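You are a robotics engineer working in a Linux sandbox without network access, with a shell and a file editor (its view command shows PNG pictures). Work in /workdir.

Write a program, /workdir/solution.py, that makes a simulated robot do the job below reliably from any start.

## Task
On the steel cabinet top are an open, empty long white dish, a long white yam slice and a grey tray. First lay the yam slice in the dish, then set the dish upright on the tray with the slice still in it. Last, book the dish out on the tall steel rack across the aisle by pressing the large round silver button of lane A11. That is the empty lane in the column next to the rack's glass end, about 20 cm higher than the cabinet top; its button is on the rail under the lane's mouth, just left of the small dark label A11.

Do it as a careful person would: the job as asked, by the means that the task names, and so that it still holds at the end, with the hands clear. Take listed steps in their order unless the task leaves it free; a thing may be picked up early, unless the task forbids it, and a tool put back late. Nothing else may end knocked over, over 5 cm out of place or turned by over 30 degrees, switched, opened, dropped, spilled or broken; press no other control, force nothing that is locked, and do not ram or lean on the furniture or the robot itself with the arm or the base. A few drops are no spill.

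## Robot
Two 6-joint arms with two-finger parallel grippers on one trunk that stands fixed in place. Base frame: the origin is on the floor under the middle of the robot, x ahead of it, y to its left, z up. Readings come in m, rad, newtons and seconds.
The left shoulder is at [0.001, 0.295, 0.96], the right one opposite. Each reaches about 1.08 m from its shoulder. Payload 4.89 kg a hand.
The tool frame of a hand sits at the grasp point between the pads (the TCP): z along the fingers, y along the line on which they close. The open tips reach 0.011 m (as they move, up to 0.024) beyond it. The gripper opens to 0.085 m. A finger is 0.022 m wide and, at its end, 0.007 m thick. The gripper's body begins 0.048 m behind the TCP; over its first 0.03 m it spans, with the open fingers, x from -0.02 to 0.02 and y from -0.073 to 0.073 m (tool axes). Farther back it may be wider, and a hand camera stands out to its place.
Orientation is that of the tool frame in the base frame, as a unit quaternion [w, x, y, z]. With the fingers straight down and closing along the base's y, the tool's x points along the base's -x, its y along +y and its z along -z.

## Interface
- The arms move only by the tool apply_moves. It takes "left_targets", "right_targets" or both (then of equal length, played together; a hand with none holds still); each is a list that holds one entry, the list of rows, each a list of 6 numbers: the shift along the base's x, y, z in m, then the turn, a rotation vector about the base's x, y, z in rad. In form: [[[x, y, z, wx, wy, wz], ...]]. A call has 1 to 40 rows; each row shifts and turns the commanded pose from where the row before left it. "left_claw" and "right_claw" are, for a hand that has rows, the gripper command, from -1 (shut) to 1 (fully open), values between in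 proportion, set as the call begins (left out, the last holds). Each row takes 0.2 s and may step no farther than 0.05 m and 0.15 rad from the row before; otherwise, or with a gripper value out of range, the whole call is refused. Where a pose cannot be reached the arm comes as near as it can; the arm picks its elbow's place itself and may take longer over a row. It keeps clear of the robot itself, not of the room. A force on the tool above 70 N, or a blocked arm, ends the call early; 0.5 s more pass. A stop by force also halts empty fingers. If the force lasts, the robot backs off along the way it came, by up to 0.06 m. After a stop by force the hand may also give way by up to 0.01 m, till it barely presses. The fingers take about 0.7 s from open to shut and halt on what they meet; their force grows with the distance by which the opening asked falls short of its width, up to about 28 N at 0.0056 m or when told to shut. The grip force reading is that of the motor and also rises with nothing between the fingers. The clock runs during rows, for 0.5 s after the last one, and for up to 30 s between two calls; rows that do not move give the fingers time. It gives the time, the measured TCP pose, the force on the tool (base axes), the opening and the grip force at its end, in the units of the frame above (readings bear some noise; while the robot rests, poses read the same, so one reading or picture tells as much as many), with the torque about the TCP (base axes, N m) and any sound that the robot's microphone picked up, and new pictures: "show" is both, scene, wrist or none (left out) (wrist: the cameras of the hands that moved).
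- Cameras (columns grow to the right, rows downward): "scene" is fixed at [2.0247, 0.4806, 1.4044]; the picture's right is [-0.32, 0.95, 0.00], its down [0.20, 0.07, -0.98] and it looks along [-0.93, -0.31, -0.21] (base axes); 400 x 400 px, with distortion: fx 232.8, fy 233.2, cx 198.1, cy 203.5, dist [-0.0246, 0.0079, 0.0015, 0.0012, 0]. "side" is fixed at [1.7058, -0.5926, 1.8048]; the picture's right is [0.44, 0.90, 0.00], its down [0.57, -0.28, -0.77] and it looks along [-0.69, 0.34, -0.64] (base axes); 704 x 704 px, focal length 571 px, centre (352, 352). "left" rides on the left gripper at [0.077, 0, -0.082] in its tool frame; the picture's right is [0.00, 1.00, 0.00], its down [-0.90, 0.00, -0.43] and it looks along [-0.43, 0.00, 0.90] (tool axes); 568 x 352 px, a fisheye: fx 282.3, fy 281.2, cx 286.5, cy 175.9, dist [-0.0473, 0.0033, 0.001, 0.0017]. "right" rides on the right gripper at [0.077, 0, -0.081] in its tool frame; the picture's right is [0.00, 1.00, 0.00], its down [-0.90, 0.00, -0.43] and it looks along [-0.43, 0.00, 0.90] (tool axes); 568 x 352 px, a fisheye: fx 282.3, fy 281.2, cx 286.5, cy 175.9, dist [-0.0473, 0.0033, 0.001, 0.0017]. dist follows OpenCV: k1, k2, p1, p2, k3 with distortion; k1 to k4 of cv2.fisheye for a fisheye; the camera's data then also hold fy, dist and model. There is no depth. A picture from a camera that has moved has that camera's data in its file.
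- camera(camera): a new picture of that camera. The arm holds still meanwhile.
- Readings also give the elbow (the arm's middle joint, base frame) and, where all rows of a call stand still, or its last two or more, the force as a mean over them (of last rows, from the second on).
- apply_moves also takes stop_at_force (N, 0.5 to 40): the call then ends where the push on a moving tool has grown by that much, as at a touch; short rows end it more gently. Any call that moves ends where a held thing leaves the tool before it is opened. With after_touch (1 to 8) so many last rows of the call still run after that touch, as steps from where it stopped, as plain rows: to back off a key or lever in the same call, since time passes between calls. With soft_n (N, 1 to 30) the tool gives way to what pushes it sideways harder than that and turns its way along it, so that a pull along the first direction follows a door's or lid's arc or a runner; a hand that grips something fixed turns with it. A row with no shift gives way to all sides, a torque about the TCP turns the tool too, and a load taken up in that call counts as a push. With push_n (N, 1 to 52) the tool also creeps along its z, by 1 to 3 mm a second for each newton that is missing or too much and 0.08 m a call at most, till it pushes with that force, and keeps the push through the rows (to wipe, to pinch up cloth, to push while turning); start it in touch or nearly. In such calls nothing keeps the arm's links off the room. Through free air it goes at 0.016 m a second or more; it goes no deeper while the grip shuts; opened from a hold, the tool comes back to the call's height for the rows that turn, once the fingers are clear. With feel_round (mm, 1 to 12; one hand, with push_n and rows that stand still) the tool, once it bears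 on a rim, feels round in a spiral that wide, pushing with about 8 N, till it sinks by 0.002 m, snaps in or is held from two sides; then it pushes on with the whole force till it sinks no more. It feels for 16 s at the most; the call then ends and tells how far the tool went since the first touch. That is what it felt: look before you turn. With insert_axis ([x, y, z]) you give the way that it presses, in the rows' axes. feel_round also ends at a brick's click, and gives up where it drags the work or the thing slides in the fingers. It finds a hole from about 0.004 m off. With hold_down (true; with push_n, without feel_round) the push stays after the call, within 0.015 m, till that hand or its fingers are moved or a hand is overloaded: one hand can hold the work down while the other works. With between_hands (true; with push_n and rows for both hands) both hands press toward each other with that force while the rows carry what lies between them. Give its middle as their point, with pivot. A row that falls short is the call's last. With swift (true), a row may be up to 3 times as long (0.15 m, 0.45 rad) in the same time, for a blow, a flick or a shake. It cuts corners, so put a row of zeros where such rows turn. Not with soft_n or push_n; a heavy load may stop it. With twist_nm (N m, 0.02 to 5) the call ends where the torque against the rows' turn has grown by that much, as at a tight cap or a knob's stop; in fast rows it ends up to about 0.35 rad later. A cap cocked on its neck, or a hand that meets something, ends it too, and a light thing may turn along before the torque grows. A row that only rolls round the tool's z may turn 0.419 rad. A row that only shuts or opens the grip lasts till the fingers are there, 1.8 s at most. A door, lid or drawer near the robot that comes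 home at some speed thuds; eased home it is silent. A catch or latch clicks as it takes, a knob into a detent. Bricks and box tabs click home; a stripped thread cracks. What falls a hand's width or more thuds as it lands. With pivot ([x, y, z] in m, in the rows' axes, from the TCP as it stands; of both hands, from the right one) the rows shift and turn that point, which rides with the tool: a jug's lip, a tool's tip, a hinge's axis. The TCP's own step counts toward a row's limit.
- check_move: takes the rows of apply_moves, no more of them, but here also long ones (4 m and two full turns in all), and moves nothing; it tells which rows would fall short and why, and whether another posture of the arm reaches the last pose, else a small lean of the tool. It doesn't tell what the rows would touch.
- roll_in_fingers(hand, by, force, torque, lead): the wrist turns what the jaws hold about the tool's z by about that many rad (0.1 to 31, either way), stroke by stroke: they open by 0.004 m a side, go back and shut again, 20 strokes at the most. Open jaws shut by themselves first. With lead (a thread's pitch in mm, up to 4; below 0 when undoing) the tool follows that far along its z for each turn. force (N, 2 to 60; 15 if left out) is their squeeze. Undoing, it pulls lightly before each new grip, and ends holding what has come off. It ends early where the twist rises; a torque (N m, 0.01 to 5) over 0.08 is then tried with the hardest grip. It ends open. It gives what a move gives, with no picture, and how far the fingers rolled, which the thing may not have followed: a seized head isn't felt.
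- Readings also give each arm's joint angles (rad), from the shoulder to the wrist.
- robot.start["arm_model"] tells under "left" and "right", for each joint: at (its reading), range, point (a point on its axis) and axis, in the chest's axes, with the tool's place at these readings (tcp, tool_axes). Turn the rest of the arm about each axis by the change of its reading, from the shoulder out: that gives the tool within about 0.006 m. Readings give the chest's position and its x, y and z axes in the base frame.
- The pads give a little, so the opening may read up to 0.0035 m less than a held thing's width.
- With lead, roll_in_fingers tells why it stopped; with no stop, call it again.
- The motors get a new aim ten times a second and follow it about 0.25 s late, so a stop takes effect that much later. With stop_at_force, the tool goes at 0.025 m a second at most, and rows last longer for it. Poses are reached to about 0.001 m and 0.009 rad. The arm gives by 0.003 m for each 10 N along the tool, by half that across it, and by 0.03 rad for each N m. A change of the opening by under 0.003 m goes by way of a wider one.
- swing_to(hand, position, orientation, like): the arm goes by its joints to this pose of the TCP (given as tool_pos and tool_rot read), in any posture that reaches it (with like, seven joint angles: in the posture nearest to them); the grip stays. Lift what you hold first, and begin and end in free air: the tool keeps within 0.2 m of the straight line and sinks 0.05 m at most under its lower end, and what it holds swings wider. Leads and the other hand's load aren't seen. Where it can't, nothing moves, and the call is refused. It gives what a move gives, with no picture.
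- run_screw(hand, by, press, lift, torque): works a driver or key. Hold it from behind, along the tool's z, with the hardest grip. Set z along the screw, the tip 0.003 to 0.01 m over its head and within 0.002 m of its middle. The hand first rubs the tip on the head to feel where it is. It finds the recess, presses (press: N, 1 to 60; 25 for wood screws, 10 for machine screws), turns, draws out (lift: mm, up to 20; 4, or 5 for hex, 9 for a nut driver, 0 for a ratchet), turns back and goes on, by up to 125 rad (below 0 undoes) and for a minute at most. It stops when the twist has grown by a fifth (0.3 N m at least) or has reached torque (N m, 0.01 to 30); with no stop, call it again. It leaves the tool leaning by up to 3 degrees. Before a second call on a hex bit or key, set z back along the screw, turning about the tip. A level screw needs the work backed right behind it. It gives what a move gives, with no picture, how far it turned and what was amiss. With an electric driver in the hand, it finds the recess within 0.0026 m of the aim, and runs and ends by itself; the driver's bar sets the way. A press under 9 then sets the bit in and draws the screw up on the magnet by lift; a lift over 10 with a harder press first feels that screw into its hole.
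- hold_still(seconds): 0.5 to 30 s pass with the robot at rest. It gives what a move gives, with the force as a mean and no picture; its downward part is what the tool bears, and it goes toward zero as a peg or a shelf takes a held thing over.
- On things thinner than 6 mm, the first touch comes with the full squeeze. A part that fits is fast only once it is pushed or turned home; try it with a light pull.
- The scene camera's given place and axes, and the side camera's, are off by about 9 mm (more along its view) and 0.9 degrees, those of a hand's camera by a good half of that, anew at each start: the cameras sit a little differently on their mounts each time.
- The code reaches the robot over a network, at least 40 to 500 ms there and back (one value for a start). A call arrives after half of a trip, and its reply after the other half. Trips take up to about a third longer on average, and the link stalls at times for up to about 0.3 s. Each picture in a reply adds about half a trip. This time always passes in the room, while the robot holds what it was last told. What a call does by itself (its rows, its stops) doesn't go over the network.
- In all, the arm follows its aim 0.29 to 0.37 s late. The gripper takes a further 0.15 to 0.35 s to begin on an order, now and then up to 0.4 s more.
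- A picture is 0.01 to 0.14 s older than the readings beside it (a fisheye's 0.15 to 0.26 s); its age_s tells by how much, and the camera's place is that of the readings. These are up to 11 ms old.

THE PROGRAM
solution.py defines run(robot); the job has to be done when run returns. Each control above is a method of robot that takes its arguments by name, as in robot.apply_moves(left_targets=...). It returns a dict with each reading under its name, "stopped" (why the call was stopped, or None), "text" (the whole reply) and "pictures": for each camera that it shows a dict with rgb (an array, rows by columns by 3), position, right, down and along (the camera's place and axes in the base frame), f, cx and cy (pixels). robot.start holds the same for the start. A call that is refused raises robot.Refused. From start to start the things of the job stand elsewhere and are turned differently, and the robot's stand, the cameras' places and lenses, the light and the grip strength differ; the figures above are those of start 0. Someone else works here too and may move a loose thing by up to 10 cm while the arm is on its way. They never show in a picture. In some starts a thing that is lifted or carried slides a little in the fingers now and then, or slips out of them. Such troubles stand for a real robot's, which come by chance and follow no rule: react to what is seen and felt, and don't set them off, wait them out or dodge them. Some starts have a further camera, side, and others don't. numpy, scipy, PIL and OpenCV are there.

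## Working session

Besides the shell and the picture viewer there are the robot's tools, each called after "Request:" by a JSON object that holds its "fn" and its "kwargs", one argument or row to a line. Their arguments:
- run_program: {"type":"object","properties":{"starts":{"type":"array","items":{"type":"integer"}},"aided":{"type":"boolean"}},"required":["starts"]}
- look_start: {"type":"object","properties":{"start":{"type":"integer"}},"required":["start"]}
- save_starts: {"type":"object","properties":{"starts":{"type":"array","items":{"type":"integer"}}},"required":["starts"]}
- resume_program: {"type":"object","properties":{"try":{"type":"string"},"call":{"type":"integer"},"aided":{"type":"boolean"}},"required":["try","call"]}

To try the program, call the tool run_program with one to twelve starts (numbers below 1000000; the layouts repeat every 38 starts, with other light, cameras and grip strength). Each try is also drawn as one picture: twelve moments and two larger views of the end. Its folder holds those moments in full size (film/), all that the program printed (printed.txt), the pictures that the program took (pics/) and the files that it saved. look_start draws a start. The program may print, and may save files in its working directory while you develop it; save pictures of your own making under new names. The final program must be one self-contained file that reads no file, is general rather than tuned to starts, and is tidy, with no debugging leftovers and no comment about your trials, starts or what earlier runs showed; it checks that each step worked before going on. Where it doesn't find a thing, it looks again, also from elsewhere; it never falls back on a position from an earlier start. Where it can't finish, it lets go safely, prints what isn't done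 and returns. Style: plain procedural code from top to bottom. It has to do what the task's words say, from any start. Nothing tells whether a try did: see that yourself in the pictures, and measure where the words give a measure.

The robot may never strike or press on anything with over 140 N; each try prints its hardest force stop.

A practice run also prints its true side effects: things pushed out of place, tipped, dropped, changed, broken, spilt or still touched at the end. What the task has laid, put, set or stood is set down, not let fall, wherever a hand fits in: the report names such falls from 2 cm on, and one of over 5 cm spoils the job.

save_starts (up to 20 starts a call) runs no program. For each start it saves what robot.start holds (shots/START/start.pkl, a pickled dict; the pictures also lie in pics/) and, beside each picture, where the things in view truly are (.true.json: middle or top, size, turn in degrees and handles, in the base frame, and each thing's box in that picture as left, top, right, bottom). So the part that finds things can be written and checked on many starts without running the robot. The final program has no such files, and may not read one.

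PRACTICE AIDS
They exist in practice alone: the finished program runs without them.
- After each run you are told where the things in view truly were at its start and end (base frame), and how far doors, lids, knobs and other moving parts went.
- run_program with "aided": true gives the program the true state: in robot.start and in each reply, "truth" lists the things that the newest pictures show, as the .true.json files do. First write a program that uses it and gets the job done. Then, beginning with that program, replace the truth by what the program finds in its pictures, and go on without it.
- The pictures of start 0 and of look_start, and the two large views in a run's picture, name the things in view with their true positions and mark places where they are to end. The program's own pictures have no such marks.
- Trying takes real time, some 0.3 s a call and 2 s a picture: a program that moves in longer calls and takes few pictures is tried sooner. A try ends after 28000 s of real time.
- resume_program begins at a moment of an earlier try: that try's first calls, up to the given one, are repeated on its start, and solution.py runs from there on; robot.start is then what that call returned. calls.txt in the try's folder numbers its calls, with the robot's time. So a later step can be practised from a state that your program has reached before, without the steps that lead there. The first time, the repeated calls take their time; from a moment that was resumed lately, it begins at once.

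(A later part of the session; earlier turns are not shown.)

Request:
{"fn": "run_program", "kwargs": {
  "starts": [38,40,46,49,53,55,62,63,66,67,73,74],
  "aided": true
}}

```text
start 38: the program ran to its end; ended at 187 s after 131 calls; force stops 0; side effects: none; picture: runs/006_start38/film.png
truly, at the start (base frame, m): yam slice middle [0.75, -0.626, 0.952], turned 34.0 degrees; long dish middle [0.777, -0.305, 0.958], turned -81.0 degrees; service tray middle [1.088, -0.354, 0.95], turned -10.0 degrees; lane a eleven button middle [0.605, 0.884, 1.149], slid to -0.0 (shut 0.0, open 0.004)
truly, at the end (base frame, m): yam slice middle [1.082, -0.35, 0.96], turned 170.0 degrees; long dish middle [1.081, -0.351, 0.962], turned -11.0 degrees; service tray middle [1.088, -0.354, 0.95], turned -10.0 degrees; lane a eleven button middle [0.605, 0.884, 1.149], slid to -0.0 (shut 0.0, open 0.004); lane a ten button middle [0.605, 0.884, 1.044], slid to -0.0 (shut 0.0, open 0.004); lane a twelve button middle [0.605, 0.884, 1.254], slid to -0.0 (shut 0.0, open 0.004); lane b eleven button middle [0.715, 0.884, 1.149], slid to -0.0 (shut 0.0, open 0.004); lane b ten button middle [0.715, 0.884, 1.044], slid to -0.0 (shut 0.0, open 0.004); lane b twelve button middle [0.715, 0.884, 1.254], slid to -0.0 (shut 0.0, open 0.004); lane a nine button middle [0.605, 0.884, 0.939], slid to -0.0 (shut 0.0, open 0.004); lane a thirteen button middle [0.605, 0.884, 1.359], slid to -0.0 (shut 0.0, open 0.004); lane c eleven button middle [0.825, 0.884, 1.149], slid to -0.0 (shut 0.0, open 0.004); lane b nine button middle [0.715, 0.884, 0.939], slid to -0.0 (shut 0.0, open 0.004); lane b thirteen button middle [0.715, 0.884, 1.359], slid to -0.0 (shut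 0.0, open 0.004); lane c ten button middle [0.825, 0.884, 1.044], slid to -0.0 (shut 0.0, open 0.004); lane c twelve button middle [0.825, 0.884, 1.254], slid to -0.0 (shut 0.0, open 0.004)
truly, parts that move: lane a eleven button slides from 0 (shut) to 4 (open) mm: -0 at the start, -0 to -0 on the way, -0 at the end; top tool drawer unit drawer slides from 0 (shut) to 480 (open) mm: 0 at the start, 0 to 0 on the way, 0 at the end; lane a ten button slides from 0 (shut) to 4 (open) mm: -0 at the start, -0 to -0 on the way, -0 at the end; lane a twelve button slides from 0 (shut) to 4 (open) mm: -0 at the start, -0 to -0 on the way, -0 at the end; lane b eleven button slides from 0 (shut) to 4 (open) mm: -0 at the start, -0 to -0 on the way, -0 at the end; lane b ten button slides from 0 (shut) to 4 (open) mm: -0 at the start, -0 to -0 on the way, -0 at the end; lane b twelve button slides from 0 (shut) to 4 (open) mm: -0 at the start, -0 to -0 on the way, -0 at the end; lane a nine button slides from 0 (shut) to 4 (open) mm: -0 at the start, -0 to -0 on the way, -0 at the end
.....................................................................................................................................................................................................................................................................................................................................................................................................................................................................................................................................................................................................................................................................................................................................................................................................................................................................................................................................................................................................................................................................................................................................................................................................................................................................................................................................................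..............................................................................................................................................................................................................................................................................................................................................................................................................................................................................................................................................................................................................................................................................................................................................................................................................................................................................................................................................................................................................................................................................................................................................................................................................................................

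start 40: the program ran to its end; ended at 163 s after 131 calls; force stops 0; side effects: none; picture: runs/006_start40/film.png
truly, at the start (base frame, m): yam slice middle [0.837, -0.629, 0.952], turned -106.0 degrees; long dish middle [0.705, -0.322, 0.958], turned -91.0 degrees; service tray middle [1.021, -0.319, 0.95], turned -14.0 degrees; lane a eleven button middle [0.555, 0.834, 1.149], slid to -0.0 (shut 0.0, open 0.004)
truly, at the end (base frame, m): yam slice middle [1.015, -0.346, 0.96], turned -15.0 degrees; long dish middle [1.015, -0.347, 0.962], turned -14.0 degrees; service tray middle [1.021, -0.319, 0.95], turned -14.0 degrees; lane a eleven button middle [0.555, 0.834, 1.149], slid to -0.0 (shut 0.0, open 0.004); lane a twelve button middle [0.555, 0.834, 1.254], slid to -0.0 (shut 0.0, open 0.004); lane a ten button middle [0.555, 0.834, 1.044], slid to -0.0 (shut 0.0, open 0.004); lane b eleven button middle [0.665, 0.834, 1.149], slid to -0.0 (shut 0.0, open 0.004); lane b twelve button middle [0.665, 0.834, 1.254], slid to -0.0 (shut 0.0, open 0.004); lane b ten button middle [0.665, 0.834, 1.044], slid to -0.0 (shut 0.0, open 0.004); lane a thirteen button middle [0.555, 0.834, 1.359], slid to -0.0 (shut 0.0, open 0.004); lane a nine button middle [0.555, 0.834, 0.939], slid to -0.0 (shut 0.0, open 0.004); lane c eleven button middle [0.775, 0.834, 1.149], slid to -0.0 (shut 0.0, open 0.004); lane b thirteen button middle [0.665, 0.834, 1.359], slid to -0.0 (shut 0.0, open 0.004); lane b nine button middle [0.665, 0.834, 0.939], slid to -0.0 (shut 0.0, open 0.004); lane c twelve button middle [0.775, 0.834, 1.254], slid to -0.0 (shut 0.0, open 0.004); lane c ten button middle [0.775, 0.834, 1.044], slid to -0.0 (shut 0.0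, open 0.004)
truly, parts that move: lane a eleven button slides from 0 (shut) to 4 (open) mm: -0 at the start, -0 to -0 on the way, -0 at the end; top tool drawer unit drawer slides from 0 (shut) to 480 (open) mm: 0 at the start, 0 to 0 on the way, 0 at the end; lane a twelve button slides from 0 (shut) to 4 (open) mm: -0 at the start, -0 to -0 on the way, -0 at the end; lane a ten button slides from 0 (shut) to 4 (open) mm: -0 at the start, -0 to -0 on the way, -0 at the end; lane b eleven button slides from 0 (shut) to 4 (open) mm: -0 at the start, -0 to -0 on the way, -0 at the end; lane a thirteen button slides from 0 (shut) to 4 (open) mm: -0 at the start, -0 to -0 on the way, -0 at the end; lane b twelve button slides from 0 (shut) to 4 (open) mm: -0 at the start, -0 to -0 on the way, -0 at the end; lane b ten button slides from 0 (shut) to 4 (open) mm: -0 at the start, -0 to -0 on the way, -0 at the end
..................................................................................................................................................................................................................................................................................................................................................................................................................................................................................................................................................................................................................................................................................................................................................................................................................................................................................................................................................................................................................................................................................................................................................................................................................................................................................................................................................................................................................................................................................................................................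.................................................................................................................................................................................................................................................................................................................................................................................................................................................................................................................................................................................................................................................................................................................................................................................................................................................................................................................................................................................................................................................................

start 46: the program ran to its end; ended at 149 s after 131 calls; force stops 0; side effects: none; picture: runs/006_start46/film.png
truly, at the start (base frame, m): yam slice middle [0.738, -0.773, 0.952], turned -67.0 degrees; long dish middle [0.915, -0.24, 0.958], turned 170.0 degrees; service tray middle [1.04, -0.534, 0.95], turned -165.0 degrees
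truly, at the end (base frame, m): yam slice middle [1.043, -0.537, 0.96], turned 16.0 degrees; long dish middle [1.042, -0.534, 0.962], turned -165.0 degrees; service tray middle [1.04, -0.534, 0.95], turned -165.0 degrees; lane a eleven button middle [0.555, 0.834, 1.149], slid to -0.0 (shut 0.0, open 0.004); lane a twelve button middle [0.555, 0.834, 1.254], slid to -0.0 (shut 0.0, open 0.004); lane a ten button middle [0.555, 0.834, 1.044], slid to -0.0 (shut 0.0, open 0.004); lane b eleven button middle [0.665, 0.834, 1.149], slid to -0.0 (shut 0.0, open 0.004); lane b twelve button middle [0.665, 0.834, 1.254], slid to -0.0 (shut 0.0, open 0.004); lane b ten button middle [0.665, 0.834, 1.044], slid to -0.0 (shut 0.0, open 0.004); lane a thirteen button middle [0.555, 0.834, 1.359], slid to -0.0 (shut 0.0, open 0.004); lane c eleven button middle [0.775, 0.834, 1.149], slid to -0.0 (shut 0.0, open 0.004); lane b thirteen button middle [0.665, 0.834, 1.359], slid to -0.0 (shut 0.0, open 0.004); lane c twelve button middle [0.775, 0.834, 1.254], slid to -0.0 (shut 0.0, open 0.004); dish lid middle [0.555, 0.998, 1.115], turned -90.0 degrees; pumpkin slice middle [0.554, 1.0, 1.084], turned -90.0 degrees; long dish middle [0.555, 1.0, 1.086], turned -90.0 degrees
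truly, parts that move: top tool drawer unit drawer slides from 0 (shut) to 480 (open) mm: 0 at the start, 0 to 0 on the way, 0 at the end; second tool drawer unit drawer slides from 0 (shut) to 480 (open) mm: 0 at the start, 0 to 0 on the way, 0 at the end; lane a eleven button slides from 0 (shut) to 4 (open) mm: -0 at the start, -0 to -0 on the way, -0 at the end; lane a twelve button slides from 0 (shut) to 4 (open) mm: -0 at the start, -0 to -0 on the way, -0 at the end; lane a ten button slides from 0 (shut) to 4 (open) mm: -0 at the start, -0 to -0 on the way, -0 at the end; lane b eleven button slides from 0 (shut) to 4 (open) mm: -0 at the start, -0 to -0 on the way, -0 at the end; lane a thirteen button slides from 0 (shut) to 4 (open) mm: -0 at the start, -0 to -0 on the way, -0 at the end; lane b twelve button slides from 0 (shut) to 4 (open) mm: -0 at the start, -0 to -0 on the way, -0 at the end
.....................................................................................................................................................................................................................................................................................................................................................................................................................................................................................................................................................................................................................................................................................................................................................................................................................................................................................................................................................................................................................................................................................................................................................................................................................................................................................................................................................................................................................................................................................................................................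..............................................................................................................................................................................................................................................................................................................................................................................................................................................................................................................................................................................................................................................................................................................................................................................................................................................................................................................................................................................................................................................................

start 49: the program ran to its end; ended at 142 s after 131 calls; force stops 0; side effects: none; picture: runs/006_start49/film.png
truly, at the start (base frame, m): yam slice middle [0.873, -0.848, 0.952], turned -70.0 degrees; long dish middle [0.71, -0.383, 0.958], turned -85.0 degrees; service tray middle [0.986, -0.345, 0.95], turned -92.0 degrees; lane a eleven button middle [0.605, 0.834, 1.149], slid to -0.0 (shut 0.0, open 0.004)
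truly, at the end (base frame, m): yam slice middle [0.989, -0.344, 0.96], turned -92.0 degrees; long dish middle [0.988, -0.345, 0.962], turned -92.0 degrees; service tray middle [0.986, -0.345, 0.95], turned -92.0 degrees; lane a eleven button middle [0.605, 0.834, 1.149], slid to -0.0 (shut 0.0, open 0.004); lane a ten button middle [0.605, 0.834, 1.044], slid to -0.0 (shut 0.0, open 0.004); lane a twelve button middle [0.605, 0.834, 1.254], slid to -0.0 (shut 0.0, open 0.004); lane b eleven button middle [0.715, 0.834, 1.149], slid to -0.0 (shut 0.0, open 0.004); lane b ten button middle [0.715, 0.834, 1.044], slid to -0.0 (shut 0.0, open 0.004); lane b twelve button middle [0.715, 0.834, 1.254], slid to -0.0 (shut 0.0, open 0.004); lane a thirteen button middle [0.605, 0.834, 1.359], slid to -0.0 (shut 0.0, open 0.004); lane c eleven button middle [0.825, 0.834, 1.149], slid to -0.0 (shut 0.0, open 0.004); lane b thirteen button middle [0.715, 0.834, 1.359], slid to -0.0 (shut 0.0, open 0.004); dish lid middle [0.605, 0.998, 1.115], turned -90.0 degrees; lane c ten button middle [0.825, 0.834, 1.044], slid to -0.0 (shut 0.0, open 0.004); lane c twelve button middle [0.825, 0.834, 1.254], slid to -0.0 (shut 0.0, open 0.004); pumpkin slice middle [0.604, 1.0, 1.084], turned -90.0 degrees
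truly, parts that move: lane a eleven button slides from 0 (shut) to 4 (open) mm: -0 at the start, -0 to -0 on the way, -0 at the end; top tool drawer unit drawer slides from 0 (shut) to 480 (open) mm: 0 at the start, 0 to 0 on the way, 0 at the end; second tool drawer unit drawer slides from 0 (shut) to 480 (open) mm: 0 at the start, 0 to 0 on the way, 0 at the end; lane a twelve button slides from 0 (shut) to 4 (open) mm: -0 at the start, -0 to -0 on the way, -0 at the end; lane a ten button slides from 0 (shut) to 4 (open) mm: -0 at the start, -0 to -0 on the way, -0 at the end; lane b eleven button slides from 0 (shut) to 4 (open) mm: -0 at the start, -0 to -0 on the way, -0 at the end; lane a thirteen button slides from 0 (shut) to 4 (open) mm: -0 at the start, -0 to -0 on the way, -0 at the end; lane b twelve button slides from 0 (shut) to 4 (open) mm: -0 at the start, -0 to -0 on the way, -0 at the end
.....................................................................................................................................................................................................................................................................................................................................................................................................................................................................................................................................................................................................................................................................................................................................................................................................................................................................................................................................................................................................................................................................................................................................................................................................................................................................................................................................................................................................................................................................................................................................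..............................................................................................................................................................................................................................................................................................................................................................................................................................................................................................................................................................................................................................................................................................................................................................................................................................................................................................................................................................................................................................................................

start 53: the program ran to its end; ended at 141 s after 131 calls; force stops 0; side effects: none; picture: runs/006_start53/film.png
truly, at the start (base frame, m): yam slice middle [0.76, -0.969, 0.952], turned -117.0 degrees; long dish middle [0.67, -0.332, 0.958], turned 48.0 degrees; service tray middle [1.045, -0.417, 0.95], turned 91.0 degrees; lane a eleven button middle [0.555, 0.834, 1.149], slid to -0.0 (shut 0.0, open 0.004)
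truly, at the end (base frame, m): yam slice middle [1.018, -0.419, 0.96], turned -88.0 degrees; long dish middle [1.018, -0.418, 0.962], turned 91.0 degrees; service tray middle [1.045, -0.417, 0.95], turned 91.0 degrees; lane a eleven button middle [0.555, 0.834, 1.149], slid to -0.0 (shut 0.0, open 0.004); lane a ten button middle [0.555, 0.834, 1.044], slid to -0.0 (shut 0.0, open 0.004); lane a twelve button middle [0.555, 0.834, 1.254], slid to -0.0 (shut 0.0, open 0.004); lane b eleven button middle [0.665, 0.834, 1.149], slid to -0.0 (shut 0.0, open 0.004); lane b ten button middle [0.665, 0.834, 1.044], slid to -0.0 (shut 0.0, open 0.004); lane b twelve button middle [0.665, 0.834, 1.254], slid to -0.0 (shut 0.0, open 0.004); lane a thirteen button middle [0.555, 0.834, 1.359], slid to -0.0 (shut 0.0, open 0.004); lane c eleven button middle [0.775, 0.834, 1.149], slid to -0.0 (shut 0.0, open 0.004); lane b thirteen button middle [0.665, 0.834, 1.359], slid to -0.0 (shut 0.0, open 0.004); lane c ten button middle [0.775, 0.834, 1.044], slid to -0.0 (shut 0.0, open 0.004); lane c twelve button middle [0.775, 0.834, 1.254], slid to -0.0 (shut 0.0, open 0.004); dish lid middle [0.555, 0.998, 1.115], turned -90.0 degrees; long dish middle [0.555, 1.0, 1.086], turned -90.0 degrees
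truly, parts that move: lane a eleven button slides from 0 (shut) to 4 (open) mm: -0 at the start, -0 to -0 on the way, -0 at the end; top tool drawer unit drawer slides from 0 (shut) to 480 (open) mm: 0 at the start, 0 to 0 on the way, 0 at the end; second tool drawer unit drawer slides from 0 (shut) to 480 (open) mm: 0 at the start, 0 to 0 on the way, 0 at the end; lane a twelve button slides from 0 (shut) to 4 (open) mm: -0 at the start, -0 to -0 on the way, -0 at the end; lane a ten button slides from 0 (shut) to 4 (open) mm: -0 at the start, -0 to -0 on the way, -0 at the end; lane b eleven button slides from 0 (shut) to 4 (open) mm: -0 at the start, -0 to -0 on the way, -0 at the end; lane a thirteen button slides from 0 (shut) to 4 (open) mm: -0 at the start, -0 to -0 on the way, -0 at the end; lane b twelve button slides from 0 (shut) to 4 (open) mm: -0 at the start, -0 to -0 on the way, -0 at the end
.....................................................................................................................................................................................................................................................................................................................................................................................................................................................................................................................................................................................................................................................................................................................................................................................................................................................................................................................................................................................................................................................................................................................................................................................................................................................................................................................................................................................................................................................................................................................................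..............................................................................................................................................................................................................................................................................................................................................................................................................................................................................................................................................................................................................................................................................................................................................................................................................................................................................................................................................................................................................................................................

start 55: the program ran to its end; ended at 166 s after 131 calls; force stops 0; side effects: none; picture: runs/006_start55/film.png
truly, at the start (base frame, m): yam slice middle [0.66, -0.574, 0.952], turned -10.0 degrees; long dish middle [0.768, -0.239, 0.958], turned 90.0 degrees; service tray middle [1.056, -0.509, 0.95], turned -5.0 degrees; lane a eleven button middle [0.555, 0.884, 1.149], slid to -0.0 (shut 0.0, open 0.004)
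truly, at the end (base frame, m): yam slice middle [1.043, -0.511, 0.96], turned -8.0 degrees; long dish middle [1.044, -0.51, 0.962], turned -5.0 degrees; service tray middle [1.056, -0.509, 0.95], turned -5.0 degrees; lane a eleven button middle [0.555, 0.884, 1.149], slid to -0.0 (shut 0.0, open 0.004); lane a ten button middle [0.555, 0.884, 1.044], slid to -0.0 (shut 0.0, open 0.004); lane a twelve button middle [0.555, 0.884, 1.254], slid to -0.0 (shut 0.0, open 0.004); lane b eleven button middle [0.665, 0.884, 1.149], slid to -0.0 (shut 0.0, open 0.004); lane b ten button middle [0.665, 0.884, 1.044], slid to -0.0 (shut 0.0, open 0.004); lane b twelve button middle [0.665, 0.884, 1.254], slid to -0.0 (shut 0.0, open 0.004); lane a thirteen button middle [0.555, 0.884, 1.359], slid to -0.0 (shut 0.0, open 0.004); lane c eleven button middle [0.775, 0.884, 1.149], slid to -0.0 (shut 0.0, open 0.004); lane b thirteen button middle [0.665, 0.884, 1.359], slid to -0.0 (shut 0.0, open 0.004); lane c ten button middle [0.775, 0.884, 1.044], slid to -0.0 (shut 0.0, open 0.004); lane c twelve button middle [0.775, 0.884, 1.254], slid to -0.0 (shut 0.0, open 0.004); dish lid middle [0.555, 1.048, 1.115], turned -90.0 degrees; pumpkin slice middle [0.554, 1.05, 1.084], turned -90.0 degrees
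truly, parts that move: lane a eleven button slides from 0 (shut) to 4 (open) mm: -0 at the start, -0 to -0 on the way, -0 at the end; lane a ten button slides from 0 (shut) to 4 (open) mm: -0 at the start, -0 to -0 on the way, -0 at the end; lane a twelve button slides from 0 (shut) to 4 (open) mm: -0 at the start, -0 to -0 on the way, -0 at the end; lane b eleven button slides from 0 (shut) to 4 (open) mm: -0 at the start, -0 to -0 on the way, -0 at the end; lane b ten button slides from 0 (shut) to 4 (open) mm: -0 at the start, -0 to -0 on the way, -0 at the end; lane b twelve button slides from 0 (shut) to 4 (open) mm: -0 at the start, -0 to -0 on the way, -0 at the end; lane a nine button slides from 0 (shut) to 4 (open) mm: -0 at the start, -0 to -0 on the way, -0 at the end; lane a thirteen button slides from 0 (shut) to 4 (open) mm: -0 at the start, -0 to -0 on the way, -0 at the end
.......................................................................................................................................................................................................................................................................................................................................................................................................................................................................................................................................................................................................................................................................................................................................................................................................................................................................................................................................................................................................................................................................................................................................................................................................................................................................................................................................................................................................................................................................................................................................................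............................................................................................................................................................................................................................................................................................................................................................................................................................................................................................................................................................................................................................................................................................................................................................................................................................................................................................................................................................................................................................................

start 62: the program ran to its end; ended at 157 s after 131 calls; force stops 0; side effects: none; picture: runs/006_start62/film.png
truly, at the start (base frame, m): yam slice middle [0.693, -0.817, 0.952], turned 152.0 degrees; long dish middle [0.783, -0.431, 0.958], turned 91.0 degrees; service tray middle [1.087, -0.598, 0.95], turned -5.0 degrees
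truly, at the end (base frame, m): yam slice middle [1.081, -0.601, 0.96], turned 176.0 degrees; long dish middle [1.078, -0.6, 0.962], turned -4.0 degrees; service tray middle [1.087, -0.598, 0.95], turned -5.0 degrees; lane a eleven button middle [0.605, 0.834, 1.149], slid to -0.0 (shut 0.0, open 0.004); lane a twelve button middle [0.605, 0.834, 1.254], slid to -0.0 (shut 0.0, open 0.004); lane a ten button middle [0.605, 0.834, 1.044], slid to -0.0 (shut 0.0, open 0.004); lane b eleven button middle [0.715, 0.834, 1.149], slid to -0.0 (shut 0.0, open 0.004); lane b twelve button middle [0.715, 0.834, 1.254], slid to -0.0 (shut 0.0, open 0.004); lane b ten button middle [0.715, 0.834, 1.044], slid to -0.0 (shut 0.0, open 0.004); lane a thirteen button middle [0.605, 0.834, 1.359], slid to -0.0 (shut 0.0, open 0.004); lane c eleven button middle [0.825, 0.834, 1.149], slid to -0.0 (shut 0.0, open 0.004); lane b nine button middle [0.715, 0.834, 0.939], slid to -0.0 (shut 0.0, open 0.004); lane c twelve button middle [0.825, 0.834, 1.254], slid to -0.0 (shut 0.0, open 0.004); lane c ten button middle [0.825, 0.834, 1.044], slid to -0.0 (shut 0.0, open 0.004); dish lid middle [0.605, 0.998, 1.115], turned -90.0 degrees; pumpkin slice middle [0.604, 1.0, 1.084], turned -90.0 degrees
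truly, parts that move: top tool drawer unit drawer slides from 0 (shut) to 480 (open) mm: 0 at the start, 0 to 0 on the way, 0 at the end; second tool drawer unit drawer slides from 0 (shut) to 480 (open) mm: 0 at the start, 0 to 0 on the way, 0 at the end; lane a eleven button slides from 0 (shut) to 4 (open) mm: -0 at the start, -0 to -0 on the way, -0 at the end; lane a ten button slides from 0 (shut) to 4 (open) mm: -0 at the start, -0 to -0 on the way, -0 at the end; lane a nine button slides from 0 (shut) to 4 (open) mm: -0 at the start, -0 to -0 on the way, -0 at the end; lane b fourteen button slides from 0 (shut) to 4 (open) mm: -0 at the start, -0 to -0 on the way, -0 at the end; lane a twelve button slides from 0 (shut) to 4 (open) mm: -0 at the start, -0 to -0 on the way, -0 at the end; lane b eleven button slides from 0 (shut) to 4 (open) mm: -0 at the start, -0 to -0 on the way, -0 at the end
.......................................................................................................................................................................................................................................................................................................................................................................................................................................................................................................................................................................................................................................................................................................................................................................................................................................................................................................................................................................................................................................................................................................................................................................................................................................................................................................................................................................................................................................................................................................................................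............................................................................................................................................................................................................................................................................................................................................................................................................................................................................................................................................................................................................................................................................................................................................................................................................................................................................................................................................................................................................................................................

start 63: the program ran to its end; ended at 143 s after 131 calls; force stops 0; side effects: none; picture: runs/006_start63/film.png
truly, at the start (base frame, m): yam slice middle [0.707, -0.863, 0.952], turned -86.0 degrees; long dish middle [0.748, -0.384, 0.958], turned 89.0 degrees; service tray middle [1.079, -0.555, 0.95], turned -43.0 degrees; lane a eleven button middle [0.605, 0.784, 1.149], slid to -0.0 (shut 0.0, open 0.004)
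truly, at the end (base frame, m): yam slice middle [1.061, -0.576, 0.96], turned -42.0 degrees; long dish middle [1.06, -0.577, 0.962], turned 137.0 degrees; service tray middle [1.079, -0.555, 0.95], turned -43.0 degrees; lane a eleven button middle [0.605, 0.784, 1.149], slid to -0.0 (shut 0.0, open 0.004); lane a twelve button middle [0.605, 0.784, 1.254], slid to -0.0 (shut 0.0, open 0.004); lane a ten button middle [0.605, 0.784, 1.044], slid to -0.0 (shut 0.0, open 0.004); lane b eleven button middle [0.715, 0.784, 1.149], slid to -0.0 (shut 0.0, open 0.004); lane b twelve button middle [0.715, 0.784, 1.254], slid to -0.0 (shut 0.0, open 0.004); lane b ten button middle [0.715, 0.784, 1.044], slid to -0.0 (shut 0.0, open 0.004); lane a thirteen button middle [0.605, 0.784, 1.359], slid to -0.0 (shut 0.0, open 0.004); lane a nine button middle [0.605, 0.784, 0.939], slid to -0.0 (shut 0.0, open 0.004); lane c eleven button middle [0.825, 0.784, 1.149], slid to -0.0 (shut 0.0, open 0.004); lane b thirteen button middle [0.715, 0.784, 1.359], slid to -0.0 (shut 0.0, open 0.004); lane b nine button middle [0.715, 0.784, 0.939], slid to -0.0 (shut 0.0, open 0.004); dish lid middle [0.605, 0.948, 1.115], turned -90.0 degrees; lane c twelve button middle [0.825, 0.784, 1.254], slid to -0.0 (shut 0.0, open 0.004)
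truly, parts that move: lane a eleven button slides from 0 (shut) to 4 (open) mm: -0 at the start, -0 to -0 on the way, -0 at the end; top tool drawer unit drawer slides from 0 (shut) to 480 (open) mm: 0 at the start, 0 to 0 on the way, 0 at the end; second tool drawer unit drawer slides from 0 (shut) to 480 (open) mm: 0 at the start, 0 to 0 on the way, 0 at the end; lane a twelve button slides from 0 (shut) to 4 (open) mm: -0 at the start, -0 to -0 on the way, -0 at the end; lane a ten button slides from 0 (shut) to 4 (open) mm: -0 at the start, -0 to -0 on the way, -0 at the end; lane b eleven button slides from 0 (shut) to 4 (open) mm: -0 at the start, -0 to -0 on the way, -0 at the end; lane a thirteen button slides from 0 (shut) to 4 (open) mm: -0 at the start, -0 to -0 on the way, -0 at the end; lane b twelve button slides from 0 (shut) to 4 (open) mm: -0 at the start, -0 to -0 on the way, -0 at the end
.....................................................................................................................................................................................................................................................................................................................................................................................................................................................................................................................................................................................................................................................................................................................................................................................................................................................................................................................................................................................................................................................................................................................................................................................................................................................................................................................................................................................................................................................................................................................................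..............................................................................................................................................................................................................................................................................................................................................................................................................................................................................................................................................................................................................................................................................................................................................................................................................................................................................................................................................................................................................................................................

start 66: the program ran to its end; ended at 148 s after 131 calls; force stops 0; side effects: none; picture: runs/006_start66/film.png
truly, at the start (base frame, m): yam slice middle [0.835, -0.508, 0.952], turned 176.0 degrees; long dish middle [0.658, -0.215, 0.958], turned -90.0 degrees; service tray middle [0.902, -0.253, 0.95], turned 86.0 degrees; lane a eleven button middle [0.505, 0.884, 1.149], slid to -0.0 (shut 0.0, open 0.004)
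truly, at the end (base frame, m): yam slice middle [0.905, -0.256, 0.96], turned -94.0 degrees; long dish middle [0.904, -0.254, 0.962], turned -94.0 degrees; service tray middle [0.902, -0.253, 0.95], turned 86.0 degrees; lane a eleven button middle [0.505, 0.884, 1.149], slid to -0.0 (shut 0.0, open 0.004); lane a twelve button middle [0.505, 0.884, 1.254], slid to -0.0 (shut 0.0, open 0.004); lane a ten button middle [0.505, 0.884, 1.044], slid to -0.0 (shut 0.0, open 0.004); lane b eleven button middle [0.615, 0.884, 1.149], slid to -0.0 (shut 0.0, open 0.004); lane b twelve button middle [0.615, 0.884, 1.254], slid to -0.0 (shut 0.0, open 0.004); lane b ten button middle [0.615, 0.884, 1.044], slid to -0.0 (shut 0.0, open 0.004); lane a thirteen button middle [0.505, 0.884, 1.359], slid to -0.0 (shut 0.0, open 0.004); lane a nine button middle [0.505, 0.884, 0.939], slid to -0.0 (shut 0.0, open 0.004); lane c eleven button middle [0.725, 0.884, 1.149], slid to -0.0 (shut 0.0, open 0.004); lane b thirteen button middle [0.615, 0.884, 1.359], slid to -0.0 (shut 0.0, open 0.004); lane b nine button middle [0.615, 0.884, 0.939], slid to -0.0 (shut 0.0, open 0.004); lane c twelve button middle [0.725, 0.884, 1.254], slid to -0.0 (shut 0.0, open 0.004); lane c ten button middle [0.725, 0.884, 1.044], slid to -0.0 (shut 0.0, open 0.004)
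truly, parts that move: lane a eleven button slides from 0 (shut) to 4 (open) mm: -0 at the start, -0 to -0 on the way, -0 at the end; lane a twelve button slides from 0 (shut) to 4 (open) mm: -0 at the start, -0 to -0 on the way, -0 at the end; lane b eleven button slides from 0 (shut) to 4 (open) mm: -0 at the start, -0 to -0 on the way, -0 at the end; lane a ten button slides from 0 (shut) to 4 (open) mm: -0 at the start, -0 to -0 on the way, -0 at the end; lane b twelve button slides from 0 (shut) to 4 (open) mm: -0 at the start, -0 to -0 on the way, -0 at the end; lane a thirteen button slides from 0 (shut) to 4 (open) mm: -0 at the start, -0 to -0 on the way, -0 at the end; lane b ten button slides from 0 (shut) to 4 (open) mm: -0 at the start, -0 to -0 on the way, -0 at the end; lane b thirteen button slides from 0 (shut) to 4 (open) mm: -0 at the start, -0 to -0 on the way, -0 at the end
...................................................................................................................................................................................................................................................................................................................................................................................................................................................................................................................................................................................................................................................................................................................................................................................................................................................................................................................................................................................................................................................................................................................................................................................................................................................................................................................................................................................................................................................................................................................................................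................................................................................................................................................................................................................................................................................................................................................................................................................................................................................................................................................................................................................................................................................................................................................................................................................................................................................................................................................................................................................................................

start 67: the program ran to its end; ended at 140 s after 131 calls; force stops 0; side effects: none; picture: runs/006_start67/film.png
truly, at the start (base frame, m): yam slice middle [0.866, -0.76, 0.952], turned -30.0 degrees; long dish middle [0.686, -0.247, 0.958], turned -144.0 degrees; service tray middle [1.048, -0.288, 0.95], turned 175.0 degrees; lane a eleven button middle [0.555, 0.834, 1.149], slid to -0.0 (shut 0.0, open 0.004)
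truly, at the end (base frame, m): yam slice middle [1.038, -0.284, 0.96], turned -5.0 degrees; long dish middle [1.038, -0.285, 0.962], turned 175.0 degrees; service tray middle [1.048, -0.288, 0.95], turned 175.0 degrees; lane a eleven button middle [0.555, 0.834, 1.149], slid to -0.0 (shut 0.0, open 0.004); lane a twelve button middle [0.555, 0.834, 1.254], slid to -0.0 (shut 0.0, open 0.004); lane a ten button middle [0.555, 0.834, 1.044], slid to -0.0 (shut 0.0, open 0.004); lane b eleven button middle [0.665, 0.834, 1.149], slid to -0.0 (shut 0.0, open 0.004); lane b twelve button middle [0.665, 0.834, 1.254], slid to -0.0 (shut 0.0, open 0.004); lane b ten button middle [0.665, 0.834, 1.044], slid to -0.0 (shut 0.0, open 0.004); lane a thirteen button middle [0.555, 0.834, 1.359], slid to -0.0 (shut 0.0, open 0.004); lane c eleven button middle [0.775, 0.834, 1.149], slid to -0.0 (shut 0.0, open 0.004); lane b thirteen button middle [0.665, 0.834, 1.359], slid to -0.0 (shut 0.0, open 0.004); lane c twelve button middle [0.775, 0.834, 1.254], slid to -0.0 (shut 0.0, open 0.004); lane c ten button middle [0.775, 0.834, 1.044], slid to -0.0 (shut 0.0, open 0.004); dish lid middle [0.555, 0.998, 1.115], turned -90.0 degrees; pumpkin slice middle [0.554, 1.0, 1.084], turned -90.0 degrees
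truly, parts that move: lane a eleven button slides from 0 (shut) to 4 (open) mm: -0 at the start, -0 to -0 on the way, -0 at the end; top tool drawer unit drawer slides from 0 (shut) to 480 (open) mm: 0 at the start, 0 to 0 on the way, 0 at the end; second tool drawer unit drawer slides from 0 (shut) to 480 (open) mm: 0 at the start, 0 to 0 on the way, 0 at the end; lane a twelve button slides from 0 (shut) to 4 (open) mm: -0 at the start, -0 to -0 on the way, -0 at the end; lane a ten button slides from 0 (shut) to 4 (open) mm: -0 at the start, -0 to -0 on the way, -0 at the end; lane b eleven button slides from 0 (shut) to 4 (open) mm: -0 at the start, -0 to -0 on the way, -0 at the end; lane a thirteen button slides from 0 (shut) to 4 (open) mm: -0 at the start, -0 to -0 on the way, -0 at the end; lane b twelve button slides from 0 (shut) to 4 (open) mm: -0 at the start, -0 to -0 on the way, -0 at the end
.....................................................................................................................................................................................................................................................................................................................................................................................................................................................................................................................................................................................................................................................................................................................................................................................................................................................................................................................................................................................................................................................................................................................................................................................................................................................................................................................................................................................................................................................................................................................................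..............................................................................................................................................................................................................................................................................................................................................................................................................................................................................................................................................................................................................................................................................................................................................................................................................................................................................................................................................................................................................................................................

start 73: the program ran to its end; ended at 206 s after 183 calls; force stops 0; side effects: none; picture: runs/006_start73/film.png
truly, at the start (base frame, m): yam slice middle [0.705, -0.7, 0.952], turned -138.0 degrees; long dish middle [0.665, -0.258, 0.958], turned 3.0 degrees; service tray middle [1.026, -0.645, 0.95], turned -77.0 degrees; lane a eleven button middle [0.505, 0.784, 1.149], slid to -0.0 (shut 0.0, open 0.004)
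truly, at the end (base frame, m): yam slice middle [0.663, -0.239, 0.956], turned 180.0 degrees; long dish middle [0.662, -0.249, 0.958], turned 2.0 degrees; service tray middle [1.026, -0.645, 0.95], turned -77.0 degrees; lane a eleven button middle [0.505, 0.784, 1.149], slid to -0.0 (shut 0.0, open 0.004); lane a twelve button middle [0.505, 0.784, 1.254], slid to -0.0 (shut 0.0, open 0.004); lane a ten button middle [0.505, 0.784, 1.044], slid to -0.0 (shut 0.0, open 0.004); lane b eleven button middle [0.615, 0.784, 1.149], slid to -0.0 (shut 0.0, open 0.004); lane b twelve button middle [0.615, 0.784, 1.254], slid to -0.0 (shut 0.0, open 0.004); lane b ten button middle [0.615, 0.784, 1.044], slid to -0.0 (shut 0.0, open 0.004); lane a thirteen button middle [0.505, 0.784, 1.359], slid to -0.0 (shut 0.0, open 0.004); lane c eleven button middle [0.725, 0.784, 1.149], slid to -0.0 (shut 0.0, open 0.004); lane b thirteen button middle [0.615, 0.784, 1.359], slid to -0.0 (shut 0.0, open 0.004); lane c twelve button middle [0.725, 0.784, 1.254], slid to -0.0 (shut 0.0, open 0.004); lane c ten button middle [0.725, 0.784, 1.044], slid to -0.0 (shut 0.0, open 0.004); dish lid middle [0.505, 0.948, 1.115], turned -90.0 degrees; pumpkin slice middle [0.503, 0.95, 1.084], turned -90.0 degrees
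truly, parts that move: lane a eleven button slides from 0 (shut) to 4 (open) mm: -0 at the start, -0 to -0 on the way, -0 at the end; top tool drawer unit drawer slides from 0 (shut) to 480 (open) mm: 0 at the start, 0 to 0 on the way, 0 at the end; lane a twelve button slides from 0 (shut) to 4 (open) mm: -0 at the start, -0 to -0 on the way, -0 at the end; lane a ten button slides from 0 (shut) to 4 (open) mm: -0 at the start, -0 to -0 on the way, -0 at the end; lane b eleven button slides from 0 (shut) to 4 (open) mm: -0 at the start, -0 to -0 on the way, -0 at the end; lane a thirteen button slides from 0 (shut) to 4 (open) mm: -0 at the start, -0 to -0 on the way, -0 at the end; lane b twelve button slides from 0 (shut) to 4 (open) mm: -0 at the start, -0 to -0 on the way, -0 at the end; lane b ten button slides from 0 (shut) to 4 (open) mm: -0 at the start, -0 to -0 on the way, -0 at the end
................................................................................................................................................................................................................................................................................................................................................................................................................................................................................................................................................................................................................................................................................................................................................................................................................................................................................................................................................................................................................................................................................................................................................................................................................................................................................................................................................................................................................................................................................................................................................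...................................................................................................................................................................................................................................................................................................................................................................................................................................................................................................................................................................................................................................................................................................................................................................................................................................................................................................................................................................................................................................................

start 74: the program ran to its end; ended at 166 s after 158 calls; force stops 0; side effects: none; picture: runs/006_start74/film.png
truly, at the start (base frame, m): yam slice middle [0.156, -0.896, 0.952], turned -178.0 degrees; long dish middle [0.31, -0.691, 0.958], turned -135.0 degrees; service tray middle [0.48, -0.918, 0.95], turned -135.0 degrees; lane a eleven button middle [0.982, 0.198, 1.149], slid to -0.0 (shut 0.0, open 0.004)
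truly, at the end (base frame, m): yam slice middle [0.489, -0.927, 0.96], turned -135.0 degrees; long dish middle [0.481, -0.921, 0.962], turned -135.0 degrees; service tray middle [0.481, -0.919, 0.95], turned -135.0 degrees; lane a eleven button middle [0.982, 0.198, 1.149], slid to -0.0 (shut 0.0, open 0.004); lane a twelve button middle [0.982, 0.198, 1.254], slid to -0.0 (shut 0.0, open 0.004); lane a ten button middle [0.982, 0.198, 1.044], slid to -0.0 (shut 0.0, open 0.004); lane b eleven button middle [1.06, 0.12, 1.149], slid to -0.0 (shut 0.0, open 0.004); lane b twelve button middle [1.06, 0.12, 1.254], slid to -0.0 (shut 0.0, open 0.004); lane b ten button middle [1.06, 0.12, 1.044], slid to -0.0 (shut 0.0, open 0.004); lane a thirteen button middle [0.982, 0.198, 1.359], slid to -0.0 (shut 0.0, open 0.004); lane a nine button middle [0.982, 0.198, 0.939], slid to -0.0 (shut 0.0, open 0.004); lane c eleven button middle [1.138, 0.042, 1.149], slid to -0.0 (shut 0.0, open 0.004); lane b thirteen button middle [1.06, 0.12, 1.359], slid to -0.0 (shut 0.0, open 0.004); lane b nine button middle [1.06, 0.12, 0.939], slid to -0.0 (shut 0.0, open 0.004); lane c twelve button middle [1.138, 0.042, 1.254], slid to -0.0 (shut 0.0, open 0.004); dish lid middle [1.098, 0.313, 1.115], turned -135.0 degrees
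truly, parts that move: lane a eleven button slides from 0 (shut) to 4 (open) mm: -0 at the start, -0 to -0 on the way, -0 at the end; lane a ten button slides from 0 (shut) to 4 (open) mm: -0 at the start, -0 to -0 on the way, -0 at the end; lane a twelve button slides from 0 (shut) to 4 (open) mm: -0 at the start, -0 to -0 on the way, -0 at the end; lane b eleven button slides from 0 (shut) to 4 (open) mm: -0 at the start, -0 to -0 on the way, -0 at the end; lane b ten button slides from 0 (shut) to 4 (open) mm: -0 at the start, -0 to -0 on the way, -0 at the end; lane b twelve button slides from 0 (shut) to 4 (open) mm: -0 at the start, -0 to -0 on the way, -0 at the end; lane a nine button slides from 0 (shut) to 4 (open) mm: -0 at the start, -0 to -0 on the way, -0 at the end; lane a thirteen button slides from 0 (shut) to 4 (open) mm: -0 at the start, -0 to -0 on the way, -0 at the end
.......................................................................................................................................................................................................................................................................................................................................................................................................................................................................................................................................................................................................................................................................................................................................................................................................................................................................................................................................................................................................................................................................................................................................................................................................................................................................................................................................................................................................................................................................................................................................................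............................................................................................................................................................................................................................................................................................................................................................................................................................................................................................................................................................................................................................................................................................................................................................................................................................................................................................................................................................................................................................................
```

```bash
cd /workdir; sed -i "/'\.'\*2600/d" src/aided.py; grep -v '^\.\.\.' runs/006_start38/printed.txt | tail -14 | cut -c1-200; echo; grep -v '^\.\.\.' runs/006_start73/printed.txt | sed -n '8,42p' | sed "s/, ('serv.*//; s/stopped in row \([0-9]*\).*tool got/row \1 force/" | cut -c1-230
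```

```text
final 138.1 [0.8393, -0.371, 1.1193] [1.0, 0.6, 0.1] 0.085 [('yam ', [1.082, -0.35, 0.96], 170.0, 0), ('long', [1.081, -0.351, 0.962], -11.0, 0), ('serv', [1.088, -0.354, 0.95], -10.0, 0)]
rack far 148.2 [0.4491, 0.2509, 1.2902] [0.0, 0.1, -0.5] 0.0851 [('yam ', [1.082, -0.35, 0.96], 170.0, 0), ('long', [1.081, -0.351, 0.962], -11.0, 0), ('serv', [1.088, -0.354, 0.95], -10.0, 0)]
rack far 151.8 [0.4503, 0.2489, 1.2491] [-0.3, 0.3, 0.0] 0.0851 [('yam ', [1.082, -0.35, 0.96], 170.0, 0), ('long', [1.081, -0.351, 0.962], -11.0, 0), ('serv', [1.088, -0.354, 0.95], -10.0, 0)]
rack far 155.2 [0.4494, 0.2513, 1.2109] [0.1, 0.0, 0.7] 0.0851 [('yam ', [1.082, -0.35, 0.96], 170.0, 0), ('long', [1.081, -0.351, 0.962], -11.0, 0), ('serv', [1.088, -0.354, 0.95], -10.0, 0)]
rack mid 163.4 [0.5736, 0.593, 1.1485] [0.5, -0.3, 0.3] 0.0851 [('yam ', [1.082, -0.35, 0.96], 170.0, 0), ('long', [1.081, -0.351, 0.962], -11.0, 0), ('serv', [1.088, -0.354, 0.95], -10.0, 0)]
[-0.248, 0.332, 0.0, 2.164, 4.067, 2.386, 1.567]
rack near 167.8 [0.5855, 0.7386, 1.1489] [0.9, -0.1, 0.0] 0.0851 [('yam ', [1.082, -0.35, 0.96], 170.0, 0), ('long', [1.081, -0.351, 0.962], -11.0, 0), ('serv', [1.088, -0.354, 0.95], -10.0, 0)]
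[-0.485, 0.45, 0.0, 1.974, 4.002, 2.353, 1.566]
rack close 174.6 [0.6059, 0.8029, 1.1491] [-0.8, -0.1, -0.3] 0.0851 [('yam ', [1.082, -0.35, 0.96], 170.0, 0), ('long', [1.081, -0.351, 0.962], -11.0, 0), ('serv', [1.088, -0.354, 0.95], -10.0, 0), ('
[-0.492, 0.63, 0.0, 1.648, 3.855, 2.649, -0.005]
rack closest 179.0 [0.6048, 0.841, 1.1487] [-0.7, 0.0, -0.6] 0.0 [('yam ', [1.082, -0.35, 0.96], 170.0, 0), ('long', [1.081, -0.351, 0.962], -11.0, 0), ('serv', [1.088, -0.354, 0.95], -10.0, 0), ('dis
None click [0.6046, 0.8439, 1.1486] [0.0, 0.4, 0.5]



slice plan [180.   0.   0. 180.]
hover slice 31.8 [0.7069, -0.6978, 1.016] [-0.6, 0.8, 0.5] 0.0852 [('yam ', [0.705, -0.7, 0.952], -138.0, 0), ('long', [0.665, -0.258, 0.958], 3.0, 0)
around slice 37.2 [0.7035, -0.7005, 0.9656] [-0.8, -0.2, -0.4] 0.0852 [('yam ', [0.705, -0.7, 0.952], -138.0, 0), ('long', [0.665, -0.258, 0.958], 3.0, 0)
lifted slice 44.4 [0.7044, -0.6986, 1.013] [0.0, 0.0, -1.8] 0.0483 [('yam ', [0.706, -0.698, 0.999], -138.0, 0), ('long', [0.665, -0.258, 0.958], 3.0, 0)
STOP stopped in row 13 (right hand): the held thing left the tool; the commanded pose is now the measured one None [0.684, -0.4507, 1.0104]
over dish 49.4 [0.6837, -0.4499, 1.0122] [0.0, 1.3, 0.5] 0.0 [('yam ', [0.693, -0.554, 0.952], -152.0, 0), ('long', [0.665, -0.258, 0.958], 3.0, 0)
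dropped slice 54.9 [0.6949, -0.5542, 1.1472] [0.3, 0.2, -0.3] 0.0849 [('yam ', [0.693, -0.554, 0.952], -152.0, 0), ('long', [0.665, -0.258, 0.958], 3.0, 0)
slice plan [180.   0.   0. 180.]
hover slice 58.9 [0.6925, -0.5552, 1.016] [0.0, -0.3, 0.2] 0.0849 [('yam ', [0.693, -0.554, 0.952], -152.0, 0), ('long', [0.665, -0.258, 0.958], 3.0, 0)
around slice 64.2 [0.6952, -0.5531, 0.9661] [0.0, 0.2, 0.8] 0.0849 [('yam ', [0.693, -0.554, 0.952], -152.0, 0), ('long', [0.665, -0.258, 0.958], 3.0, 0)
lifted slice 71.3 [0.6941, -0.5542, 1.0128] [0.0, 0.1, -1.7] 0.0481 [('yam ', [0.692, -0.555, 0.998], -152.0, 0), ('long', [0.665, -0.258, 0.958], 3.0, 0)
STOP stopped in row 14 (right hand): the held thing left the tool; the commanded pose is now the measured one None [0.6691, -0.2876, 1.0119]
over dish 76.4 [0.6685, -0.2877, 1.0122] [-0.8, 0.0, 0.4] 0.0 [('yam ', [0.677, -0.397, 0.952], -165.0, 0), ('long', [0.665, -0.258, 0.958], 3.0, 0)
dropped slice 82.1 [0.68, -0.3959, 1.1479] [0.2, 0.3, -0.7] 0.0851 [('yam ', [0.677, -0.397, 0.952], -165.0, 0), ('long', [0.665, -0.258, 0.958], 3.0, 0)
slice plan [180.   0.   0. 180.]
hover slice 85.7 [0.6778, -0.3979, 1.0167] [0.3, 0.0, -0.5] 0.0851 [('yam ', [0.677, -0.397, 0.952], -165.0, 0), ('long', [0.665, -0.258, 0.958], 3.0, 0)
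around slice 91.0 [0.6758, -0.3966, 0.9683] [0.3, 0.1, 0.2] 0.0851 [('yam ', [0.677, -0.397, 0.952], -165.0, 0), ('long', [0.665, -0.258, 0.958], 3.0, 0)
lifted slice 98.1 [0.6777, -0.3948, 1.0145] [-0.1, -0.8, -1.8] 0.0483 [('yam ', [0.679, -0.394, 0.998], -165.0, 0), ('long', [0.665, -0.258, 0.958], 3.0, 0)
over dish 102.3 [0.6658, -0.2589, 1.0116] [-0.3, 0.4, -1.1] 0.0483 [('yam ', [0.668, -0.259, 0.989], -179.0, 1), ('long', [0.665, -0.258, 0.958], 3.0, 0)
STOP row 11 force None [0.6638, -0.2577, 0.9793]
slice down 108.0 [0.6638, -0.2577, 0.9791] [-0.2, 0.3, -1.0] 0.0483 [('yam ', [0.666, -0.258, 0.956], -179.0, 0), ('long', [0.665, -0.258, 0.958], 3.0, 0)
slice released 113.6 [0.6654, -0.2581, 1.028] [0.2, 0.1, 0.2] 0.0561 [('yam ', [0.666, -0.258, 0.956], -179.0, 0), ('long', [0.665, -0.258, 0.958], 3.0, 0)
look tray 118.9 [0.8588, -0.6047, 1.1945] [0.2, 0.3, -0.4] 0.0848 [('yam ', [0.666, -0.258, 0.956], -179.0, 0), ('long', [0.665, -0.258, 0.958], 3.0, 0)
look dish 123.8 [0.6635, -0.2607, 1.1684] [-0.2, 0.4, 0.3] 0.0848 [('yam ', [0.666, -0.258, 0.956], -179.0, 0), ('long', [0.665, -0.258, 0.958], 3.0, 0)
dish plan [0. 0. 0. 0.] [ 0.     -0.0315  0.003 ] 0.7828788480939423 -0.21781765713163875 0.9036439962787572
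hover dish 127.8 [0.6663, -0.3239, 1.0372] [-0.6, -1.0, -0.7] 0.0149 [('yam ', [0.666, -0.258, 0.956], -179.0, 0), ('long', [0.665, -0.258, 0.958], 3.0, 0)
STOP row 8 force None [0.6673, -0.3036, 0.9806]
around wall 133.4 [0.6673, -0.3037, 0.9806] [-1.0, -1.2, 0.0] 0.0149 [('yam ', [0.666, -0.257, 0.956], -179.0, 0), ('long', [0.665, -0.258, 0.958], 3.0, 0)
lifted dish 139.3 [0.6666, -0.3031, 1.0207] [-0.4, 0.4, 0.1] 0.0 [('yam ', [0.663, -0.239, 0.956], 180.0, 0), ('long', [0.662, -0.249, 0.958], 2.0, 0)
over tray 148.5 [0.9493, -0.6619, 1.0173] [0.4, 0.4, -0.5] 0.0 [('yam ', [0.663, -0.239, 0.956], 180.0, 0), ('long', [0.662, -0.249, 0.958], 2.0, 0)
dish down 155.2 [0.9495, -0.6632, 0.9743] [0.3, -0.5, -0.1] 0.0 [('yam ', [0.663, -0.239, 0.956], 180.0, 0), ('long', [0.662, -0.249, 0.958], 2.0, 0)
dish released 161.4 [0.9349, -0.6676, 1.0224] [-0.9, -0.6, 0.0] 0.0147 [('yam ', [0.663, -0.239, 0.956], 180.0, 0), ('long', [0.662, -0.249, 0.958], 2.0, 0)
final 167.1 [0.8594, -0.6056, 1.193] [1.0, 0.0, 0.3] 0.0852 [('yam ', [0.663, -0.239, 0.956], 180.0, 0), ('long', [0.662, -0.249, 0.958], 2.0, 0)
rack far 176.0 [0.4496, 0.2505, 1.2904] [0.1, 0.0, 0.4] 0.0853 [('yam ', [0.663, -0.239, 0.956], 180.0, 0), ('long', [0.662, -0.249, 0.958], 2.0, 0)
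rack far 178.8 [0.4503, 0.2488, 1.2495] [-0.1, 0.2, 0.1] 0.0853 [('yam ', [0.663, -0.239, 0.956], 180.0, 0), ('long', [0.662, -0.249, 0.958], 2.0, 0)
```

```bash
cd /workdir; for s in 38 40 46 49 53 55 62 63 66 67 74; do echo == $s; grep -E '^(check|MISSED|FAILED|STOP|None|stopped)' runs/006_start$s/printed.txt | sed "s/stopped in row \([0-9]*\).*tool got/row \1 force/" | cut -c1-170 | tr '\n' ';'; echo; done; cat > t.py <<'E'
import pickle,glob,numpy as np
for f in sorted(glob.glob('runs/006*/log.pkl')):
    L=pickle.load(open(f,'rb')); last={}
    for l in L:
        for t in l['truth']:
            if 'yaw' not in t or t['centre'][2]>1.06: continue
            k=t['name']; c=np.array(t['centre'])
            if k in last and (np.linalg.norm(c-last[k])>0.006 and l['tag'].split()[0] not in('lifted','over') and 'down' not in l['tag'] or t['tilt']>2): print(f[5:16],l['tag'],k,np.round(c-last[k],3),t['tilt'])
            last[k]=c
E
python3 t.py
```

```text
== 38
STOP row 14 force None [0.7758, -0.305, 0.9712];STOP row 8 force None [0.7261, -0.3027, 0.9799];STOP row 13 force None [1.0621, -0.3974, 0.9842];None click [0.6046, 0.8439, 1.1486] [0.0, 0.4, 0.5];
== 40
STOP row 15 force None [0.7068, -0.3221, 0.9697];STOP row 13 force None [0.9987, -0.3936, 0.9833];None click [0.5545, 0.7931, 1.1498] [0.0, -0.4, -0.5];
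== 46
STOP row 13 force None [0.9123, -0.2411, 0.9711];STOP row 9 force None [0.9167, -0.1927, 0.9802];STOP row 14 force None [1.0222, -0.4888, 0.9821];None click [0.5545, 0.7937, 1.1491] [0.1, 0.0, 0.7];
== 49
STOP row 13 force None [0.7109, -0.377, 0.9734];STOP row 14 force None [0.9392, -0.3442, 0.983];None click [0.6002, 0.7928, 1.1491] [0.4, -0.5, 0.0];
== 53
STOP row 14 force None [0.6684, -0.3302, 0.9739];STOP row 12 force None [0.9673, -0.4191, 0.9892];None click [0.5557, 0.7931, 1.1489] [0.3, 0.3, -0.2];
== 55
STOP row 14 force None [0.769, -0.2399, 0.9717];STOP row 15 force None [1.0411, -0.4609, 0.9802];None click [0.5561, 0.8433, 1.1493] [-0.5, -0.8, -0.1];
== 62
STOP row 14 force None [0.783, -0.4316, 0.9709];STOP row 8 force None [0.736, -0.4431, 0.9793];STOP row 13 force None [1.0699, -0.5505, 0.9832];None click [0.6019, 0.7932, 1.1497] [-0.9, 0.4, -0.1];
== 63
STOP row 14 force None [0.7485, -0.3839, 0.9709];STOP row 13 force None [1.022, -0.6086, 0.9833];None click [0.6023, 0.7431, 1.1486] [0.3, 0.2, 0.0];
== 66
STOP row 12 force None [0.6574, -0.2163, 0.9715];STOP row 13 force None [0.8554, -0.2504, 0.983];None click [0.5057, 0.8432, 1.15] [-0.5, 0.2, -1.0];
== 67
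STOP row 14 force None [0.682, -0.2496, 0.972];STOP row 8 force None [0.7085, -0.289, 0.981];STOP row 14 force None [1.027, -0.3334, 0.9847];None click [0.5541, 0.7931, 1.1493] [-0.1, -0.8, 0.0];
== 74
STOP row 14 force None [0.3103, -0.689, 0.9708];STOP stopped in row 12 (right hand): the held thing left the tool; the commanded pose is now the measured one None [0.3749, -0.7878, 1.0198];STOP row 15 force None [0.447, -0.8866, 0.9827];None click [0.9506, 0.1703, 1.1491] [-0.7, -0.5, -0.1];
006_start62 hover slice yam slice [ 0.038 -0.074  0.   ] 0
```

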